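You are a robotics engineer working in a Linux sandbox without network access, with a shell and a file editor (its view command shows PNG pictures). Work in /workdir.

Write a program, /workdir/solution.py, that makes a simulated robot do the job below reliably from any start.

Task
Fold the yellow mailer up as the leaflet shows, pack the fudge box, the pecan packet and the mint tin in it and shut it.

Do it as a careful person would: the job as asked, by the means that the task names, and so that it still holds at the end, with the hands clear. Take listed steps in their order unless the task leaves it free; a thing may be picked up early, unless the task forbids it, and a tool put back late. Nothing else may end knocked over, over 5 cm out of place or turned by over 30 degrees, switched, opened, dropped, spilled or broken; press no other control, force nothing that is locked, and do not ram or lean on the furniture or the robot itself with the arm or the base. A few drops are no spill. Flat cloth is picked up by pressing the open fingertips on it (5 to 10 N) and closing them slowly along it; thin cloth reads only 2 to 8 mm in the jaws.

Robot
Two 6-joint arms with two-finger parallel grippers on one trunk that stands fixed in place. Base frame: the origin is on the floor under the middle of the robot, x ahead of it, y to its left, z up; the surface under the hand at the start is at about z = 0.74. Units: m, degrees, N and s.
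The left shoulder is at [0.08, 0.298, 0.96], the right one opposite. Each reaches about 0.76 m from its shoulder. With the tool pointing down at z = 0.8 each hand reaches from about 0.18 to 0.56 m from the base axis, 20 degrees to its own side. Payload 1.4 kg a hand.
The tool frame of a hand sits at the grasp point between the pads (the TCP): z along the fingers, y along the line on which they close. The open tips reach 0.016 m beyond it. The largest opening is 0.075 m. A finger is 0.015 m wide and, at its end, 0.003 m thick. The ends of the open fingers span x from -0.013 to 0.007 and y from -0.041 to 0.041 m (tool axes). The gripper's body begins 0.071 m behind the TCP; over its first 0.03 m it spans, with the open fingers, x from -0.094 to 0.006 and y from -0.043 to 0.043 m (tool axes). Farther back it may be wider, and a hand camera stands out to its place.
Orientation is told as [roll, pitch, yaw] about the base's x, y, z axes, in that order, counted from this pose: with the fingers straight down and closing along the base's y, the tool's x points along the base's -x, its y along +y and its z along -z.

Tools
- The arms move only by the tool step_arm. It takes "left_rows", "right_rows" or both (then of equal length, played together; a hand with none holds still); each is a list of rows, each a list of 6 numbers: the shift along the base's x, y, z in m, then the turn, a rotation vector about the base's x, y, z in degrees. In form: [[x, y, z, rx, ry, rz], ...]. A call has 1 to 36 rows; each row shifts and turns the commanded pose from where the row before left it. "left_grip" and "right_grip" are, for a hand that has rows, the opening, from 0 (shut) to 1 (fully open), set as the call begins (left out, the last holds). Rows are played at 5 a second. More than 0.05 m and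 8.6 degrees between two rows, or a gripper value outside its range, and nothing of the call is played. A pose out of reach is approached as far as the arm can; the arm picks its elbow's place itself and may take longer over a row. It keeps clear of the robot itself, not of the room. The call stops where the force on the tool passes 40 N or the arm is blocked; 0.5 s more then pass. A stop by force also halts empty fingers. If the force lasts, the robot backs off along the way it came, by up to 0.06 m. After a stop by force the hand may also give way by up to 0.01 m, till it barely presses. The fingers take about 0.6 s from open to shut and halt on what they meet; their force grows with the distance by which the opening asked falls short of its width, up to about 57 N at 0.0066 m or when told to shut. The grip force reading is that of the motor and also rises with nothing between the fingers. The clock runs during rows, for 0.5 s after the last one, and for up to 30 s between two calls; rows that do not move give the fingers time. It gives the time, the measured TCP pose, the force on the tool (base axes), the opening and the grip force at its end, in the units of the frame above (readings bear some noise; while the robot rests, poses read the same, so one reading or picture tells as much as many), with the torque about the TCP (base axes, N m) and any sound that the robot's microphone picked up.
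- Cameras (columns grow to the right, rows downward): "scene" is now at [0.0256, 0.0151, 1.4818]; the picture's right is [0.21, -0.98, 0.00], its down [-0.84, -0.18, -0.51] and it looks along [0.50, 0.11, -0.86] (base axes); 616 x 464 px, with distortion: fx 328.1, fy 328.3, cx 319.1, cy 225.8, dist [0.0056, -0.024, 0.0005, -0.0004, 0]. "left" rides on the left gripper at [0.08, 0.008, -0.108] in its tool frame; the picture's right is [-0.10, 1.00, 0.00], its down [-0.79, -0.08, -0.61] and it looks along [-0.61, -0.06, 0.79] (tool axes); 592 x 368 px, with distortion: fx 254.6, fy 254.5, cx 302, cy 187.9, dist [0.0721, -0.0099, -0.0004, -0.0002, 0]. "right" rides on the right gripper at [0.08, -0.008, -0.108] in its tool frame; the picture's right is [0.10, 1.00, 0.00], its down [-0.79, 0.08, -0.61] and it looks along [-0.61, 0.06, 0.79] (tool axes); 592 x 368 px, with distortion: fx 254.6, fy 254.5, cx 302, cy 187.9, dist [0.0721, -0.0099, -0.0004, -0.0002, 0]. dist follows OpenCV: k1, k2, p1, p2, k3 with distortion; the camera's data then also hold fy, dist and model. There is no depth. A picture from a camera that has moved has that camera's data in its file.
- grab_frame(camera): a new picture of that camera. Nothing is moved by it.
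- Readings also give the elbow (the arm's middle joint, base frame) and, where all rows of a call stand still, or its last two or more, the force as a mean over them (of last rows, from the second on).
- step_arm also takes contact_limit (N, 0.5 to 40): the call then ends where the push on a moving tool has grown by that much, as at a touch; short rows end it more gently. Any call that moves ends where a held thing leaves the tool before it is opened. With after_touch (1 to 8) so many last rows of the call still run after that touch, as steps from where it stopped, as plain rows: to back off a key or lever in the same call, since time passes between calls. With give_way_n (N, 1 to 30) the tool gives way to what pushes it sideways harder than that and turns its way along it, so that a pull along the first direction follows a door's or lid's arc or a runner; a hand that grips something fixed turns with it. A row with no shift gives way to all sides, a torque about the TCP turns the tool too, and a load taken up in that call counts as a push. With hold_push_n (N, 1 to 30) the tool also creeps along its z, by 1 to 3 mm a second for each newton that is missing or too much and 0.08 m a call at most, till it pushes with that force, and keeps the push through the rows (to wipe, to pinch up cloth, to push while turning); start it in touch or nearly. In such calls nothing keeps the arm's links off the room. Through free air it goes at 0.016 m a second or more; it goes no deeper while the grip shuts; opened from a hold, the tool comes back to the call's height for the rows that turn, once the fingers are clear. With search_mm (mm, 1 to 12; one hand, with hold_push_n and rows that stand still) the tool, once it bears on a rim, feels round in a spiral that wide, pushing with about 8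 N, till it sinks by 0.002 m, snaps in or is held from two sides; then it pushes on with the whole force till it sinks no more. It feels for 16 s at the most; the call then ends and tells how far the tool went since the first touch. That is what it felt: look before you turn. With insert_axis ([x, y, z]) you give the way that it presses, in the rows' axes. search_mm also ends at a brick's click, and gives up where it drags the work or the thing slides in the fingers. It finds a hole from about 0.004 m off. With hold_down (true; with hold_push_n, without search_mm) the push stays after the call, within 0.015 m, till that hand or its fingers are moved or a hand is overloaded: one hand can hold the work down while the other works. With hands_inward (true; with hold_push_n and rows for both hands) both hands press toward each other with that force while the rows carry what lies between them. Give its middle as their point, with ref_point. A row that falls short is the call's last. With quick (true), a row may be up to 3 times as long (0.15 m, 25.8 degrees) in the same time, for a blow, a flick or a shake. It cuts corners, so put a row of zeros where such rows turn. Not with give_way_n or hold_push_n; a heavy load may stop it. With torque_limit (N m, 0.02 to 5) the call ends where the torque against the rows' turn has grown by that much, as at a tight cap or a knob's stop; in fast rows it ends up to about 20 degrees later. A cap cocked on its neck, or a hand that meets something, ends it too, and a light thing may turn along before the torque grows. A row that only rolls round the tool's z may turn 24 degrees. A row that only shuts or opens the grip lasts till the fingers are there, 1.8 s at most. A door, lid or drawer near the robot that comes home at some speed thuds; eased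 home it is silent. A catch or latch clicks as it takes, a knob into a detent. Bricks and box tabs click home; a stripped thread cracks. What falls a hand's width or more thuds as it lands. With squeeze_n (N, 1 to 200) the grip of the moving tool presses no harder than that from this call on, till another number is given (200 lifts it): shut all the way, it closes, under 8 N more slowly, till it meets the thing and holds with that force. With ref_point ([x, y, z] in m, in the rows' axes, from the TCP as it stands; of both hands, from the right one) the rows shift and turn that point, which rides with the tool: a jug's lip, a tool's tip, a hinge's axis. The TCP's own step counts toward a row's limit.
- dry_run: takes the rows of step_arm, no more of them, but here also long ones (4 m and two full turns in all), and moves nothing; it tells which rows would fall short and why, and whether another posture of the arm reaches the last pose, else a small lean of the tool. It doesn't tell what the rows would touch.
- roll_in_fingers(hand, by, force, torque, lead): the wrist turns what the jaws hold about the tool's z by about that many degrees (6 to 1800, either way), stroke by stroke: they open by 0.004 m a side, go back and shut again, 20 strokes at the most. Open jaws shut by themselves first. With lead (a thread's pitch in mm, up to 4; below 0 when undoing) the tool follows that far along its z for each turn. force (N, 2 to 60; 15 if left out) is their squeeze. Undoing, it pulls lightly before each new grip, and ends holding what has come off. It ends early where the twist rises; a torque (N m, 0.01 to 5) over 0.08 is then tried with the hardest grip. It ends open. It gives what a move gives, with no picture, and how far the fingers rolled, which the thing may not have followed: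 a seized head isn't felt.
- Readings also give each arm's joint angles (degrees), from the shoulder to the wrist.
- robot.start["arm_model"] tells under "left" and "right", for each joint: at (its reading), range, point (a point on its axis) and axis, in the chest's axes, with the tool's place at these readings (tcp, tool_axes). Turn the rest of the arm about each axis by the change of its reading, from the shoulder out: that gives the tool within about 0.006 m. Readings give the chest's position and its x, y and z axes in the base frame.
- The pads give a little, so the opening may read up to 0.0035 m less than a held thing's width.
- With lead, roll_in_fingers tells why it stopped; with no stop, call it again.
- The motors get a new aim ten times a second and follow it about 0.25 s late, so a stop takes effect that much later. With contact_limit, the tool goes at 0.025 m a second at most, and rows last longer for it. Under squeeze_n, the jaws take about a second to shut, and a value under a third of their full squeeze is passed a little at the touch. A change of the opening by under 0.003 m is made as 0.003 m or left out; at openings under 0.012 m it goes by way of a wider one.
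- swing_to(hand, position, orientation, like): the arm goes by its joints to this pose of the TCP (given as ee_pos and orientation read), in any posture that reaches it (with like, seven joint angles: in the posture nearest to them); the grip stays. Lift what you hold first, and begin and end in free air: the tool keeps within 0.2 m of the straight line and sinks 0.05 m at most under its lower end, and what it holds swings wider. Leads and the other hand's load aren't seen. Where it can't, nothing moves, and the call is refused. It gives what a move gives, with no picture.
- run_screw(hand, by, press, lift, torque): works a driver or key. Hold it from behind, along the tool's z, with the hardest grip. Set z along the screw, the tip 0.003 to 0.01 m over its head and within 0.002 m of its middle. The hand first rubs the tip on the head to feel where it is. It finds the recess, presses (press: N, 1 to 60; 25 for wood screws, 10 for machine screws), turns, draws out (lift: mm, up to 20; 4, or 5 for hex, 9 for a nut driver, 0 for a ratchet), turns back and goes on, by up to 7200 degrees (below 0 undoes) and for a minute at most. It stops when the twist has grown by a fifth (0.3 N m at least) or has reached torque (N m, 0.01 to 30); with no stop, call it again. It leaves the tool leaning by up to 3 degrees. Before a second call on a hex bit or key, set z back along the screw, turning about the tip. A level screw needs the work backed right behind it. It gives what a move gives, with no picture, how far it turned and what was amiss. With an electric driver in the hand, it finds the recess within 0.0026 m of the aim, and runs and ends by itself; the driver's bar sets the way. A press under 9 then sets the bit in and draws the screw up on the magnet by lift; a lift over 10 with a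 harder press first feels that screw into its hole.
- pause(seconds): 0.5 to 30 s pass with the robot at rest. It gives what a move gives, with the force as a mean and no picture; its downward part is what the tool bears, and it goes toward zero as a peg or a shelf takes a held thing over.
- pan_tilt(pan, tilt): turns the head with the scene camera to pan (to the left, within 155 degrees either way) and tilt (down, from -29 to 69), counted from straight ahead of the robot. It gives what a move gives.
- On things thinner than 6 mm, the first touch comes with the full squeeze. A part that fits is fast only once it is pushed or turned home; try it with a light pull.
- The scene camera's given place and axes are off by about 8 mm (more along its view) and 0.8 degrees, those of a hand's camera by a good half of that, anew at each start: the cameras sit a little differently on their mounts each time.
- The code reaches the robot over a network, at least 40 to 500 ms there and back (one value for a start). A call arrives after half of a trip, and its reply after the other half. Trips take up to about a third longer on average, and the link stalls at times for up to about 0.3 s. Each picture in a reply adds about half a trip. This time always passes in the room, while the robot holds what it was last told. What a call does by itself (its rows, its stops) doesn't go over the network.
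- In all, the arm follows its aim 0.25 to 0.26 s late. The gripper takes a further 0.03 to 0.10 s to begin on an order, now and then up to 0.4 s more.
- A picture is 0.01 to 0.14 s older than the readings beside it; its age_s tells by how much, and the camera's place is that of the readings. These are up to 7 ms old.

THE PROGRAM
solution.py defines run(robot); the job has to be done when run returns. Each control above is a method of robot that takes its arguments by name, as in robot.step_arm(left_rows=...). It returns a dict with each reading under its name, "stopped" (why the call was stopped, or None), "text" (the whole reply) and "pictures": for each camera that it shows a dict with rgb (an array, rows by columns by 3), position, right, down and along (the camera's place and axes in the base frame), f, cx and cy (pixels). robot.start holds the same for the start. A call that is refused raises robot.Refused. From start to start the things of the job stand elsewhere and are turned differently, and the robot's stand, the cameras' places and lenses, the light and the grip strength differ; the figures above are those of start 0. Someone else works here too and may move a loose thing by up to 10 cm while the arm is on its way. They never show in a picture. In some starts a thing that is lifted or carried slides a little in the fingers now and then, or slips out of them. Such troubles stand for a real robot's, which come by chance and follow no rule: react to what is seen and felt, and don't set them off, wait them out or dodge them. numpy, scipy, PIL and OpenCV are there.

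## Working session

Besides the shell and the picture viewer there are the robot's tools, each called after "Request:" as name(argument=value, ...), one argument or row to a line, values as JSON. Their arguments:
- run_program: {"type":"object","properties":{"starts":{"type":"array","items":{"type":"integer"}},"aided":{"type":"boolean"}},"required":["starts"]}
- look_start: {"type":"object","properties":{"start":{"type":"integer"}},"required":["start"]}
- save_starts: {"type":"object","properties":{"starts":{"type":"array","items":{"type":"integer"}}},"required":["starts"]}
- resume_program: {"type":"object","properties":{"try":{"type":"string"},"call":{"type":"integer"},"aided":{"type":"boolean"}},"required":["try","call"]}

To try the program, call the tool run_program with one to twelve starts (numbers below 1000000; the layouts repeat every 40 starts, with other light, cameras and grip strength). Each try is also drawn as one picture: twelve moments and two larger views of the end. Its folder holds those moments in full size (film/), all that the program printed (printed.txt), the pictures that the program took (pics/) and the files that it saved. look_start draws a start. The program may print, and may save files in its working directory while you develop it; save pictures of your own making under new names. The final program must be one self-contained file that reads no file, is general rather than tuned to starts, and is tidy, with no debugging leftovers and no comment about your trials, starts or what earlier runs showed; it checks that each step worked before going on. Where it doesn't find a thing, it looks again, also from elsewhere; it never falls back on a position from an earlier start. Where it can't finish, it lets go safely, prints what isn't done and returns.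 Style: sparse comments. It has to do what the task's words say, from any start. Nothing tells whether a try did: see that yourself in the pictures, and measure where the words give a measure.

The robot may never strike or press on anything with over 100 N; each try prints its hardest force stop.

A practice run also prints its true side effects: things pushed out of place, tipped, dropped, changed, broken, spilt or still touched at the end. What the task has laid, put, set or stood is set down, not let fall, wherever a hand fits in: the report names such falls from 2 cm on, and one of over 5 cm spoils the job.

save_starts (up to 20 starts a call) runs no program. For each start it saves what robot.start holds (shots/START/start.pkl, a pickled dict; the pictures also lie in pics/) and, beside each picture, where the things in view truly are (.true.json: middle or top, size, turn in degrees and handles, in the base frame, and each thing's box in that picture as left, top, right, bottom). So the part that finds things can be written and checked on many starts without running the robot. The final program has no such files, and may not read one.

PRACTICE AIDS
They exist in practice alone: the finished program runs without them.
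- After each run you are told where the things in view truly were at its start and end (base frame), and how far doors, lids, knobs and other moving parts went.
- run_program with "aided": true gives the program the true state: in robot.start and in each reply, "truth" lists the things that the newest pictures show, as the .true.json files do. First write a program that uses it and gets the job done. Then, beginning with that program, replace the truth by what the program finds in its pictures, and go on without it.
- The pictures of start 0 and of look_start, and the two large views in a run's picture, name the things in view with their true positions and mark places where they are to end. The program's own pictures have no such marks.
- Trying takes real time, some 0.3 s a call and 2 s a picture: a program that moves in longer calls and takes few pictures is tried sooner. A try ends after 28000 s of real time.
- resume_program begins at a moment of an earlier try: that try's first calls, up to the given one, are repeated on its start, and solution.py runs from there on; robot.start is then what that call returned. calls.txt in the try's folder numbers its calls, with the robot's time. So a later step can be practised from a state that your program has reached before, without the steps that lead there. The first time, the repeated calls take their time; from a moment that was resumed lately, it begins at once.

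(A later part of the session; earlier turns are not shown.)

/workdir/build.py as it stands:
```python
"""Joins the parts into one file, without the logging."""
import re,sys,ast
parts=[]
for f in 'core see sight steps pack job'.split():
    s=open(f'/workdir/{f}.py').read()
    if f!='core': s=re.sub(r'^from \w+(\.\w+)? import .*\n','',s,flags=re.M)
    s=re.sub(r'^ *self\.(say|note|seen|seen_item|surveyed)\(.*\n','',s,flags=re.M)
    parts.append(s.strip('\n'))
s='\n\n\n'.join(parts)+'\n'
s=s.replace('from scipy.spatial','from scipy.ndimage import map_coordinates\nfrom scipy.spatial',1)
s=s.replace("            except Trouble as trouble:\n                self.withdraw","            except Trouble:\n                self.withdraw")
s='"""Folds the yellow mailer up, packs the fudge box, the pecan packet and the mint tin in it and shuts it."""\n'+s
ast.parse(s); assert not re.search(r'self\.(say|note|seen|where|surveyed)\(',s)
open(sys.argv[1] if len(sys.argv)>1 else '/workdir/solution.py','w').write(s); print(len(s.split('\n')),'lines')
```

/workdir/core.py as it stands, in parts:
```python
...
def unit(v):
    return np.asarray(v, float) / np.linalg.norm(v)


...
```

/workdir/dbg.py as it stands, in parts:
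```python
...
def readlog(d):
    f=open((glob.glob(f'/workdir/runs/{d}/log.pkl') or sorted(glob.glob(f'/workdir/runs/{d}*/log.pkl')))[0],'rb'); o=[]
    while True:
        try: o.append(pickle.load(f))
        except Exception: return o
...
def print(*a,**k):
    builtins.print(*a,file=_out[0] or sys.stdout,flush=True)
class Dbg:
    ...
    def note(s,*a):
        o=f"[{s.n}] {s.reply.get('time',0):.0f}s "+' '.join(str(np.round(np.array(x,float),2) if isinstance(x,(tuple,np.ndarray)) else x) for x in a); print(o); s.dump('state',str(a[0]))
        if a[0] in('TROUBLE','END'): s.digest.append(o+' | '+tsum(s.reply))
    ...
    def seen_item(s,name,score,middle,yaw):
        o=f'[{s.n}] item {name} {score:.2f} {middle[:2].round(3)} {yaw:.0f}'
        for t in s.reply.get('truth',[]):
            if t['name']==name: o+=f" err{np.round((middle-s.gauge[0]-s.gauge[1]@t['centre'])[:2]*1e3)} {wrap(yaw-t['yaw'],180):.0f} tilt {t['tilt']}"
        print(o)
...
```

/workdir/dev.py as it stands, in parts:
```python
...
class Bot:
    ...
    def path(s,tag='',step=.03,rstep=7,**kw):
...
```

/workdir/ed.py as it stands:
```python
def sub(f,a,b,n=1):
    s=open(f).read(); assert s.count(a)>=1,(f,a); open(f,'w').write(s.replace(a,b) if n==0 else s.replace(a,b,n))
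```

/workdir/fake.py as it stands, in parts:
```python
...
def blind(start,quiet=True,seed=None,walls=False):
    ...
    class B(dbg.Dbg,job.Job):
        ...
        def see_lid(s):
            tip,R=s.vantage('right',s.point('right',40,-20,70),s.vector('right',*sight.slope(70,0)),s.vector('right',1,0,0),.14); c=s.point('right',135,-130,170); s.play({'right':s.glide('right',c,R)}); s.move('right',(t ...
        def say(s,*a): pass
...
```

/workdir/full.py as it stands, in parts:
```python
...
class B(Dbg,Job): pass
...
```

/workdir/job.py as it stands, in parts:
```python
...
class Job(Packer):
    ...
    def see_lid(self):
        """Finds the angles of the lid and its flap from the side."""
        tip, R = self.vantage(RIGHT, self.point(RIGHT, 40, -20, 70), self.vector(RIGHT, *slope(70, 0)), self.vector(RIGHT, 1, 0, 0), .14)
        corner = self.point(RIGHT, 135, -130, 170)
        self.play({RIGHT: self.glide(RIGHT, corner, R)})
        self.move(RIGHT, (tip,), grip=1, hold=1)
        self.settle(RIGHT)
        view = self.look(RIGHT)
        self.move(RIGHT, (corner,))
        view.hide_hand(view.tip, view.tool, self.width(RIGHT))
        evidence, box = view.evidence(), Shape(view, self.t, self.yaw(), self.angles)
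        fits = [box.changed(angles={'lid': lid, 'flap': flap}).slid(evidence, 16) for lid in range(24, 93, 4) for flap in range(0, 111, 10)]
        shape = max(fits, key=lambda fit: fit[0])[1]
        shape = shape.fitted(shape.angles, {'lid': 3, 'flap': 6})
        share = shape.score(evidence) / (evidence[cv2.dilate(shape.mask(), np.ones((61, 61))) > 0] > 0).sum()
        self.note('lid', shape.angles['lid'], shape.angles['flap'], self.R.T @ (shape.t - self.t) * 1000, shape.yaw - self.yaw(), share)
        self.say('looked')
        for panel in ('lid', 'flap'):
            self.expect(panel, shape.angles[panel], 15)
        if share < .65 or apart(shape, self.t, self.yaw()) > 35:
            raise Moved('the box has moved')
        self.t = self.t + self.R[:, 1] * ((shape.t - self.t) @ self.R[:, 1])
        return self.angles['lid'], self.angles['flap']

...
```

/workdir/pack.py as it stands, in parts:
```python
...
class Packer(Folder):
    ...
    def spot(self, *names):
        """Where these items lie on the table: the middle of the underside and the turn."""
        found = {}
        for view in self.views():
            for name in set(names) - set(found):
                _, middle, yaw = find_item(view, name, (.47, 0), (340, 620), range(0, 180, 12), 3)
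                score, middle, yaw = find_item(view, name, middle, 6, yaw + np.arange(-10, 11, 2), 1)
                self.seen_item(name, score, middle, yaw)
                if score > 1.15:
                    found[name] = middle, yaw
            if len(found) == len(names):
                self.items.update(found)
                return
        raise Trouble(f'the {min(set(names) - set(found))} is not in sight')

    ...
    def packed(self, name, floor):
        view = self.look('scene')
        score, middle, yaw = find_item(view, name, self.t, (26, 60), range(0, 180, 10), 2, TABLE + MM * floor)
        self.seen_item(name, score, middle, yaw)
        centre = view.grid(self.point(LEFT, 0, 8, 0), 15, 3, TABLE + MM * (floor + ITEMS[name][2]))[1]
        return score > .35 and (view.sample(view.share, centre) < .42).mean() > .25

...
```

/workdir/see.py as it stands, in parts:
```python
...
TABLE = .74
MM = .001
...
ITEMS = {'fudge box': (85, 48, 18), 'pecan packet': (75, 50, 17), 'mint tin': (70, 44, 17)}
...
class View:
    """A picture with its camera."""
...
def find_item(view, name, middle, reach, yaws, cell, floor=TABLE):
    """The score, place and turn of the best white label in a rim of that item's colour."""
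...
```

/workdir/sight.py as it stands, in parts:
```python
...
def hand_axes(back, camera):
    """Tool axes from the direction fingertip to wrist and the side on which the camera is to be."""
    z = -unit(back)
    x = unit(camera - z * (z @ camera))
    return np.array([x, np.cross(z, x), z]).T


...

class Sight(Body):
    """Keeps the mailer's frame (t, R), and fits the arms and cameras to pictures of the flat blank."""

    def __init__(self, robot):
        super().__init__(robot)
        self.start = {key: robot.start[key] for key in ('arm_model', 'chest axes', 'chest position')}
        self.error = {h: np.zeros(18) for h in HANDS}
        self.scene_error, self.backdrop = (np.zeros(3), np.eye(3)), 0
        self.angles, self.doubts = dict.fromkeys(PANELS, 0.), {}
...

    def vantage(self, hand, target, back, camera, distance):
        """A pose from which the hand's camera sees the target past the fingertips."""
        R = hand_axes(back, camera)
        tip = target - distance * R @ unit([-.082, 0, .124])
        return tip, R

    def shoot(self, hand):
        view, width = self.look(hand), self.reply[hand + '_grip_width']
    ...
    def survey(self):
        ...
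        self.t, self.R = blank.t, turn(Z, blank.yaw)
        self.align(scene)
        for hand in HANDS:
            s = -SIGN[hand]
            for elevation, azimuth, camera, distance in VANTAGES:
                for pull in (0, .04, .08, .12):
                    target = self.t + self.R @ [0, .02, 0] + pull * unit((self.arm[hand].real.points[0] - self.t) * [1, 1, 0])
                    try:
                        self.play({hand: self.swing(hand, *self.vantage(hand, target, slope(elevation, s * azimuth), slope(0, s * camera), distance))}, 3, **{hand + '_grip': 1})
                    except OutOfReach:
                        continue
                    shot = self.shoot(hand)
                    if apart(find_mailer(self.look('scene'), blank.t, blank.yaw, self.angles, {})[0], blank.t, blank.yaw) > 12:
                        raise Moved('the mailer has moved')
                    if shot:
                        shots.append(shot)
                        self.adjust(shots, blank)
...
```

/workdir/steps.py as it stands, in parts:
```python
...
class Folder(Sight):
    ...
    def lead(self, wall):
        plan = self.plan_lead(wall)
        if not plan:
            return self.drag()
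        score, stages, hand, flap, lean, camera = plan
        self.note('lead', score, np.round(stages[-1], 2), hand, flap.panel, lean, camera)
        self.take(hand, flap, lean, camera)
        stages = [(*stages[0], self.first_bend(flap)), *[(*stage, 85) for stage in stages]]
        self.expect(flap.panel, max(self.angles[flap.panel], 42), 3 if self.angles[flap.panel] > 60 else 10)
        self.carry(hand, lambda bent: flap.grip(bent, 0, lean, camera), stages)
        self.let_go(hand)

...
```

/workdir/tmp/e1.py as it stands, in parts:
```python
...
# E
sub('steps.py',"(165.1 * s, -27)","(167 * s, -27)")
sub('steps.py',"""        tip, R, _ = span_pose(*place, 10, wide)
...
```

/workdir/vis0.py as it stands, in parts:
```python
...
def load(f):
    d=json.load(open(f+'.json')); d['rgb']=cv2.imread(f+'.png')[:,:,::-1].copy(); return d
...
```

```bash
cd /workdir && cat tmp/tr.py | head -30; python3 tmp/tr.py 118_start76 484 488 | cut -c1-220; python3 tmp/tr.py 118_start43 490 494 | cut -c1-220; grep -h "planted" runs/118_*/dbg.txt runs/115_*/dbg.txt | cut -c1-60
```

```text
import sys; sys.path.insert(0,'/workdir')
from dbg import *
run,n0,n1=sys.argv[1],int(sys.argv[2]),int(sys.argv[3]); drop=sys.argv[4] if len(sys.argv)>4 else 'F|B|lfe|rfe|lbe|rbe|lo|ro|lt|rt|li|ri'
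for e in readlog(run):
    if e['name'] in('step_arm','swing_to') and n0<=e['n']<=n1:
        d=e['d']; r=d['reply']; o=f"{e['n']} "
        for h in HANDS:
            if e['name']=='swing_to' or h+'_rows' not in e['args']: continue
            a=d['arm'][h]; t=a.place(a.joints(r))[0]; f=lambda v:' '.join(str(int(round(x))) for x in v)
            o+=f"{h[0]}{len(e['args'][h+'_rows'])}[{f(d['R'].T@(t-d['t'])*1e3)}] e[{f(d['R'].T@(a.place()[0]-t)*1e3)}] F[{f(d['R'].T@np.array(r[h+'_force']))}] w{r[h+'_grip_width']*1e3:.1f}/{r[h+'_gripper_force']:.0f} "
        print(o,re.sub(f' ({drop})=[-0-9.]+','',tsum(r)))
484 l23[36 105 99] e[0 2 4] F[1 2 1] w0.0/40  M[0.459, 0.0, 0.741] y-90 t0 L=60 lw=88 T=1 
485  M[0.459, 0.0, 0.741] y-90 t0 L=60 lw=88 T=1 
486 l8[34 79 19] e[2 3 4] F[1 4 0] w0.0/39  M[0.459, 0.0, 0.741] y-90 t0 L=60 lw=88 T=1 
487 l15[32 92 7] e[-2 -5 -4] F[0 -1 1] w0.0/0  M[0.457, 0.0, 0.741] y-89 t0 L=59 lw=88 T=1 
488 l2[32 92 7] e[0 0 0] F[0 -2 0] w0.0/0  M[0.457, 0.0, 0.741] y-89 t0 L=59 lw=88 T=1 
490 l22[35 104 97] e[1 3 6] F[0 -2 0] w0.0/42  M[0.45, 0.015, 0.741] y-85 t0 L=60 lw=88 rw=88 T=2 
491  M[0.45, 0.015, 0.741] y-85 t0 L=60 lw=88 rw=88 T=2 
492 l8[34 96 35] e[2 -14 -12] F[-1 3 4] w0.0/42  M[0.45, 0.015, 0.741] y-85 t0 L=63 lw=88 rw=88 T=1 
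493 l15[34 93 10] e[-4 -6 -7] F[0 -1 0] w0.0/0  M[0.448, 0.014, 0.741] y-85 t0 L=62 lw=88 rw=88 T=1 
494 l2[34 93 10] e[0 0 0] F[0 -1 1] w0.0/0  M[0.448, 0.014, 0.741] y-85 t0 L=62 lw=88 rw=88 T=1 
[494] planted l[30 86 7] e[0 1 -4] F[-2 -3 15] w0.0/42  | M[
[465] planted l[32 90 2] e[-2 -3 1] F[0 0 12] w0.0/40  | M[0
[536] planted l[33 89 8] e[-3 -2 -5] F[3 2 15] w0.0/42  | M[
[475] planted l[29 92 1] e[1 -5 2] F[0 0 15] w0.0/41  | M[0.
[503] planted l[30 87 7] e[0 0 -4] F[-2 -3 14] w0.0/44  | M[
[446] planted l[29 86 3] e[1 1 0] F[-1 -2 13] w0.0/39  | M[0
[407] planted l[31 88 5] e[-1 -1 -2] F[-1 -1 13] w0.0/40  | 
[503] planted l[28 86 4] e[2 1 -1] F[-1 -3 13] w0.0/43  | M[
[506] planted l[28 90 7] e[2 -3 -4] F[-1 -1 14] w0.0/42  | M
[497] planted l[30 87 2] e[0 0 1] F[0 -1 13] w0.0/41  | M[0.
[528] planted l[23 76 7] e[7 11 -4] F[-4 -4 18] w0.0/37  | M
[476] planted l[29 89 7] e[1 -2 -4] F[-1 -2 14] w0.0/36  | M
[494] planted l[26 90 7] e[4 -3 -4] F[-2 -3 15] w0.0/37  | M
[518] planted l[28 91 8] e[2 -4 -5] F[-1 -2 14] w0.0/44  | M
[513] planted l[26 89 8] e[4 -2 -5] F[-3 -2 15] w0.0/44  | M
[491] planted l[31 86 7] e[-1 1 -4] F[0 0 14] w0.0/39  | M[0
[490] planted l[29 84 5] e[1 3 -2] F[-2 -4 14] w0.0/38  | M[
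[462] planted l[31 88 3] e[-1 -1 0] F[0 0 11] w0.0/38  | M[0
[511] planted l[30 90 5] e[0 -3 -2] F[0 -3 13] w0.0/43  | M[
[452] planted l[30 89 4] e[0 -2 -1] F[-1 -2 12] w0.0/36  | M
[485] planted l[30 86 4] e[0 1 -1] F[-1 -2 13] w0.0/42  | M[
```

```bash
cd /workdir && grep -h "item " runs/1[01]*/dbg.txt | grep -oE "tilt [0-9.]+" | sort | uniq -c; grep -H "held thing left" runs/1[01]*/dbg.txt | grep TROUBLE | sed -E 's/stopped in//; s/: the held thing.*measured one//' | cut -c1-140; awk -F'[][<>]' '$2>=380 && $2<=410' runs/118_start77/dbg.txt | grep -v follow | cut -c1-130
```

```text
   1215 tilt 0
     20 tilt 90
runs/104_start10/dbg.txt:[434] 820s TROUBLE pack  row 1 (right hand) lay_in>move>play
runs/105_start10/dbg.txt:[65] 110s TROUBLE clear_table  row 1 (right hand) park>play
runs/105_start10/dbg.txt:[478] 884s TROUBLE pack  row 2 (right hand) lay_in>move>play
runs/105_start11/dbg.txt:[82] 140s TROUBLE clear_table  row 3 (left hand) park>play
runs/105_start2/dbg.txt:[64] 101s TROUBLE clear_table  row 2 (right hand) park>pick>move>play
runs/106_start11/dbg.txt:[422] 794s TROUBLE pack  row 1 (right hand) lay_in>park>set_down>move>play
runs/106_start25/dbg.txt:[55] 96s TROUBLE clear_table  row 2 (right hand) park>play
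runs/106_start25/dbg.txt:[414] 769s TROUBLE pack  row 21 (left hand) lay_in>park>play
runs/106_start4/dbg.txt:[386] 860s TROUBLE pack  row 11 (left hand) lay_in>play
runs/110_start10/dbg.txt:[407] 770s TROUBLE pack  row 6 (left hand) lay_in>move>play
runs/110_start19/dbg.txt:[433] 764s TROUBLE pack  row 7 (right hand) lay_in>move>play
runs/110_start24/dbg.txt:[87] 153s TROUBLE clear_table  row 9 (left hand) park>play
runs/115_start16/dbg.txt:[402] 721s TROUBLE pack  row 5 (left hand) lay_in>play
runs/115_start16/dbg.txt:[466] 808s TROUBLE pack  row 6 (right hand) lay_in>play
runs/117_start19/dbg.txt:[49] 79s TROUBLE clear_table  row 1 (left hand) park>play
runs/118_start76/dbg.txt:[417] 720s TROUBLE pack  row 1 (right hand) lay_in>play
runs/118_start76/dbg.txt:[435] 747s TROUBLE pack  row 2 (right hand) lay_in>pick>move>play
runs/118_start77/dbg.txt:[388] 795s TROUBLE pack  row 9 (left hand) lay_in>move>play
[384] grip l[-386 -131 8] e[-2 4 3] F[0 -1 3] w47.9/14  | M[0.443, 0.013, 0.741] y-88 t0 F=89 B=90 lfe=90 lbe=90 lo=89.6 lt=92.5 l
[386] see q0.97 err(1.9,-0.8,-0.1) moved 0/0  | M[0.443, 0.013, 0.741] y-88 t0 F=89 B=90 lfe=90 lbe=90 lo=89.6 lt=92.5 li=86.9 lw=
  <388> stopped in row 9 (left hand): the held thing left the tool; the commanded pose is now the measured one
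[388] 795s TROUBLE pack stopped in row 9 (left hand): the held thing left the tool; the commanded pose is now the measured one lay
[394] see q0.97 err(2.1,-0.8,-0.1) moved 0/-0  | M[0.443, 0.013, 0.741] y-88 t0 
[394] 804s STEP pack fudge box 2.7
[395] item fudge box 0.28 [ 0.46  -0.065] 90 err[  19. -186.] 89 tilt 0
[396] item fudge box 1.51 [0.44  0.122] 2 err[-1.  1.] 1 tilt 0
[400] item fudge box 2.74 [0.44  0.125] 180 err[-1.  4.] -1 tilt 0
[405] grip l[-128 -11 5] e[2 1 1] F[-2 1 4] w48.2/14  | M[0.462, -0.022, 0.741] y-93 t0 F=89 B=90 lfe=90 rfe=90 lbe=90 lo=89.6 lt=
[408] set l[-267 -65 3] e[3 3 1] F[-1 0 5] w48.1/12  | M[0.462, -0.022, 0.741] y-93 t0 F=89 B=90 lfe=90 rfe=90 lbe=90 lo=89.6 lt=9
```

```bash
cd /workdir && grep -H "tilt 90" runs/1[01]*/dbg.txt | cut -c1-130 | awk 'NR<=3 || NR>=19'; grep -l "tilt 90" runs/1[01]*/dbg.txt; for r in 110_start10:405:425 110_start19:431:450 104_start10:432:445; do IFS=: read a b c <<<$r; awk -F'[][<>]' "\$2>=$b && \$2<=$c" runs/$a/dbg.txt | grep -E "item|TROUBLE" | cut -c1-110; done
```

```text
runs/104_start5/dbg.txt:[51] item fudge box 1.05 [0.5   0.236] 70 err[205.  35.] -4 tilt 90
runs/104_start5/dbg.txt:[54] item fudge box 0.94 [0.161 0.402] 90 err[-134.  201.] 16 tilt 90
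runs/104_start5/dbg.txt:[57] item fudge box 0.92 [ 0.162 -0.405] 94 err[-133. -606.] 20 tilt 90
runs/104_start5/dbg.txt:[108] item fudge box 0.87 [0.495 0.248] 36 err[200.  47.] -38 tilt 90
runs/104_start5/dbg.txt:[111] item fudge box 0.88 [0.692 0.178] 38 err[397. -23.] -36 tilt 90
runs/104_start5/dbg.txt
[407] 770s TROUBLE pack stopped in row 6 (left hand): the held thing left the tool; the commanded pose is now 
[414] item fudge box 0.46 [0.453 0.021] 80 err[  26. -165.] 81 tilt 0
[415] item fudge box 2.20 [0.426 0.185] -2 err[-1. -1.] -1 tilt 0
[419] item fudge box 2.67 [0.427 0.19 ] 178 err[0. 4.] -1 tilt 0
[433] 764s TROUBLE pack stopped in row 7 (right hand): the held thing left the tool; the commanded pose is now
[440] item mint tin -0.00 [ 0.425 -0.064] 0 err[  2. 105.] 6 tilt 0
[441] item mint tin 2.15 [ 0.424 -0.17 ] -6 err[ 2. -1.] 0 tilt 0
[445] item mint tin 2.42 [ 0.423 -0.172] 174 err[ 1. -3.] 0 tilt 0
[434] 820s TROUBLE pack stopped in row 1 (right hand): the held thing left the tool; the commanded pose is now
[440] item mint tin -0.00 [ 0.423 -0.063] 0 err[  8. 184.] -4 tilt 0
[441] item mint tin 2.01 [ 0.414 -0.246] 4 err[0. 1.] 0 tilt 0
[445] item mint tin 2.38 [ 0.414 -0.248] 184 err[ 0. -1.] 0 tilt 0
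```

```bash
cd /workdir && awk -F'[][<>]' '$2>=34 && $2<=54' runs/104_start5/dbg.txt | grep -v follow | cut -c1-170; ls runs/104_start5/*.pkl | sed -n 18,30p | tr '\n' ' '
```

```text
[36] 62s SURVEY gauge [9.29 0.5  0.  ] [0.54] foot [ 0.75 -0.13  0.68  0.25]
[36] 62s STEP clear_table
[37] see q0.97 err(-0.0,-0.0,-0.0) moved 0/-0  | M[0.342, -0.091, 0.741] y-89 t0 
[38] item mint tin 1.60 [ 0.596 -0.303] 134 err[ 0. -1.] 1 tilt 0
[38] item pecan packet 1.57 [0.5   0.239] 54 err[ 2. -1.] 0 tilt 0
[38] item fudge box 2.00 [0.301 0.198] 74 err[ 2. -1.] -1 tilt 0
[42] item fudge box 2.50 [0.298 0.204] 254 err[-1.  5.] -1 tilt 0
[44] grip l[-298 -49 1] e[2 3 5] F[0 0 2] w17.8/11  | M[0.342, -0.091, 0.741] y-89 t0 
[44] 78s TROUBLE clear_table the fudge box is not in the fingers park>pick>check_load
[49] see q0.97 err(0.0,-0.0,0.0) moved 0/0  | M[0.342, -0.091, 0.741] y-89 t0 
[49] 86s STEP clear_table
[50] see q0.97 err(-0.0,-0.0,0.0) moved 0/0  | M[0.342, -0.091, 0.741] y-89 t0 
[51] item mint tin 1.60 [ 0.596 -0.303] 132 err[ 0. -1.] -1 tilt 0
[51] item pecan packet 1.58 [0.5   0.239] 54 err[ 2. -1.] 0 tilt 0
[51] item fudge box 1.05 [0.5   0.236] 70 err[205.  35.] -4 tilt 90
[54] item fudge box 0.94 [0.161 0.402] 90 err[-134.  201.] 16 tilt 90
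runs/104_start5/p027_right.pkl runs/104_start5/p028_scene.pkl runs/104_start5/p030_right.pkl runs/104_start5/p031_scene.pkl runs/104_start5/p033_right.pkl runs/104_start5/p034_scene.pkl runs/104_start5/p036_scene.pkl runs/104_start5/p037_scene.pkl runs/104_start5/p038_scene.pkl runs/104_start5/p042_left.pkl runs/104_start5/p049_scene.pkl runs/104_start5/p050_scene.pkl runs/104_start5/p051_scene.pkl 
```

```bash
cd /workdir && cat > tmp/rival.py <<'E'
import sys; sys.path.insert(0,'/workdir')
from dbg import *
from see import *
rows=[]
for d in sorted(glob.glob('/workdir/runs/11[058]_start*')):
    txt=open(d+'/dbg.txt').read(); L={e['n']:e for e in readlog(os.path.basename(d))}
    seen=set()
    for n,name,sc,x,y,yaw,ex,ey in re.findall(r'\[(\d+)\] item (\w+ \w+) (\S+) \[ *(\S+) +(\S+?) *\] (\S+) err\[ *(\S+) +(\S+?) *\]',txt):
        n=int(n); p=glob.glob(f'{d}/p{n:03d}_*.pkl')
        if not p or abs(float(ex))+abs(float(ey))>25 or abs(float(y))<.1: continue
        cam=p[0].split('_')[-1][:-4]
        if (name,cam) in seen: continue
        seen.add((name,cam))
        v=View(pickle.load(open(p[0],'rb')))
        if cam=='scene': e=L[n]['d']['scene_error']; v.p,v.R=v.p+e[0],e[1]@v.R
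        else: continue
        m=np.array([float(x),float(y),.74]); S={k:find_item(v,k,m,6,float(yaw)+np.arange(-10,11,2),1)[0] for k in ITEMS}
        rows.append((S[name]-max(S[k] for k in S if k!=name),d[14:],name,{k[:3]:round(float(s),2) for k,s in S.items()}))
rows.sort(); print(len(rows))
for r in rows[:10]: print(r[1:])
print(sorted(round(r[3][r[2][:3]],2) for r in rows)[:10])
E
OMP_NUM_THREADS=1 python3 tmp/rival.py
```

```text
102
('110_start23', 'pecan packet', {'fud': 1.27, 'pec': 1.68, 'min': 0.0})
('110_start15', 'pecan packet', {'fud': 1.42, 'pec': 1.86, 'min': 0.0})
('110_start21', 'pecan packet', {'fud': 1.37, 'pec': 1.82, 'min': 0.0})
('115_start15', 'pecan packet', {'fud': 1.33, 'pec': 1.84, 'min': 0.0})
('115_start31', 'pecan packet', {'fud': 1.24, 'pec': 1.76, 'min': 0.0})
('115_start27', 'pecan packet', {'fud': 1.03, 'pec': 1.63, 'min': 0.0})
('118_start49', 'pecan packet', {'fud': 0.93, 'pec': 1.62, 'min': 0.0})
('110_start26', 'pecan packet', {'fud': 1.34, 'pec': 2.04, 'min': 0.0})
('118_start47', 'pecan packet', {'fud': 0.94, 'pec': 1.68, 'min': 0.0})
('115_start34', 'pecan packet', {'fud': 1.24, 'pec': 2.01, 'min': 0.0})
[1.5, 1.62, 1.63, 1.63, 1.63, 1.68, 1.68, 1.68, 1.68, 1.69]
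```

```bash
cd /workdir && python3 - <<'E'
import re,glob,collections
A=collections.defaultdict(list);B=collections.defaultdict(list)
for f in sorted(glob.glob('runs/11[058]_*/dbg.txt')):
    L=open(f).read().split('\n')
    for i,l in enumerate(L):
        m=re.search(r'STEP pack (\w+ \w+)',l)
        if m:
            r=re.search(r'item (\w+ \w+) (\S+)',L[i+1]); A[m[1]].append(float(r[2]))
        if re.search('STEP (pack|fold_wings)',l) and 'item' in L[i-1]:
            r=re.search(r'item (\w+ \w+) (\S+)',L[i-1]); B[r[1]].append(float(r[2]))
for k in A: print(k,'before',sorted(A[k])[-6:],'after',sorted(B[k])[:6])
E
```

```text
fudge box before [0.4, 0.41, 0.41, 0.42, 0.46, 0.47] after [0.48, 0.55, 0.56, 0.58, 0.59, 0.59]
pecan packet before [-0.0, -0.0, -0.0, -0.0, -0.0, -0.0] after [1.45, 1.45, 1.57, 1.7, 1.81, 1.84]
mint tin before [-0.0, -0.0, -0.0, -0.0, -0.0, -0.0] after [1.43, 1.47, 1.49, 1.55, 1.56, 1.57]
```

```bash
cd /workdir && python3 - <<'E'
from ed import sub
sub('pack.py','''                score, middle, yaw = find_item(view, name, middle, 6, yaw + np.arange(-10, 11, 2), 1)
                self.seen_item(name, score, middle, yaw)
                if score > 1.15:
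                    found[name] = middle, yaw
''','''                fits = {other: find_item(view, other, middle, 6, yaw + np.arange(-10, 11, 2), 1) for other in ITEMS}
                self.seen_item(name, *fits[name])
                if fits[name][0] >= max(1.15, *[fit[0] for fit in fits.values()]):
                    found[name] = fits[name][1:]
''')
sub('pack.py','score > .35 and','score > .2 and')
sub('steps.py','''        score, stages, hand, flap, lean, camera = plan
        self.note('lead', score,''','''        _, stages, hand, flap, lean, camera = plan
        self.note('lead', plan[0],''')
E
python3 build.py final.py; python3 -m pyflakes final.py 2>&1 | head; python3 - <<'E'
import ast,re
src=open('/workdir/final.py').read(); t=ast.parse(src)
for f in ast.walk(t):
    if isinstance(f,ast.FunctionDef):
        st={n.id for n in ast.walk(f) if isinstance(n,ast.Name) and isinstance(n.ctx,ast.Store)}|{a.arg for a in f.args.args}
        ld={n.id for n in ast.walk(f) if isinstance(n,ast.Name) and isinstance(n.ctx,ast.Load)}
        u=st-ld-{'_','self'}
        if u: print(f.name,u)
        if len(re.findall(r'\b'+f.name+r'\b',src))<2: print('unused def',f.name)
for n in t.body:
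    if isinstance(n,(ast.Assign,ast.ClassDef)):
        for name in ([n.name] if isinstance(n,ast.ClassDef) else [x.id for x in ast.walk(n.targets[0]) if isinstance(x,ast.Name)]):
            if len(re.findall(r'\b'+name+r'\b',src))<2: print('unused',name)
print(max(map(len,src.split('\n'))), sum(len(l)>160 for l in src.split('\n')), src.count('#'))
E
head -14 final.py; grep -n "as trouble" final.py
```

```text
1808 lines
python3.13: No module named pyflakes
unused def run
vantage {'hand'}
packed {'middle', 'yaw'}
177 8 0
"""Folds the yellow mailer up, packs the fudge box, the pecan packet and the mint tin in it and shuts it."""
import re
from contextlib import suppress
from copy import copy
from itertools import product

import cv2
import numpy as np
from scipy.ndimage import map_coordinates
from scipy.spatial.transform import Rotation

LEFT, RIGHT = 'left', 'right'
HANDS = (LEFT, RIGHT)
OTHER = {LEFT: RIGHT, RIGHT: LEFT}
1774:            except Trouble as trouble:
1802:    except Exception as trouble:
```

```bash
cd /workdir && python3 - <<'E'
from ed import sub
sub('sight.py','''    def vantage(self, hand, target, back, camera, distance):
        """A pose from which the hand's camera sees the target past the fingertips."""
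        R = hand_axes(back, camera)
        tip = target - distance * R @ unit([-.082, 0, .124])
        return tip, R

''','')
sub('sight.py','''class Sight(Body):''','''def vantage(target, back, camera, distance):
    """A pose from which a hand's camera sees the target past the fingertips."""
    R = hand_axes(back, camera)
    return target - distance * R @ unit([-.082, 0, .124]), R


class Sight(Body):''')
sub('sight.py','*self.vantage(hand, target,','*vantage(target,')
sub('job.py','self.vantage(RIGHT, self.point','vantage(self.point')
sub('fake.py',"s.vantage('right',s.point","sight.vantage(s.point")
sub('pack.py','''        score, middle, yaw = find_item(view, name, self.t, (26, 60), range(0, 180, 10), 2, TABLE + MM * floor)
        self.seen_item(name, score, middle, yaw)
''','''        fit = find_item(view, name, self.t, (26, 60), range(0, 180, 10), 2, TABLE + MM * floor)
        self.seen_item(name, *fit)
''')
sub('pack.py','return score > .2 and','return fit[0] > .2 and')
E
OMP_NUM_THREADS=1 SEEDS='[None]' python3 fake.py 8 | cut -c1-330; python3 build.py; cp solution.py tmp/final_119.py
```

```text
8 None 746s cpu6 411 [  0.41   0.03 -96.  ]; park mint [ 0.32 -0.38]; park peca [0.52 0.36]; lead f; lead b
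1808 lines
```

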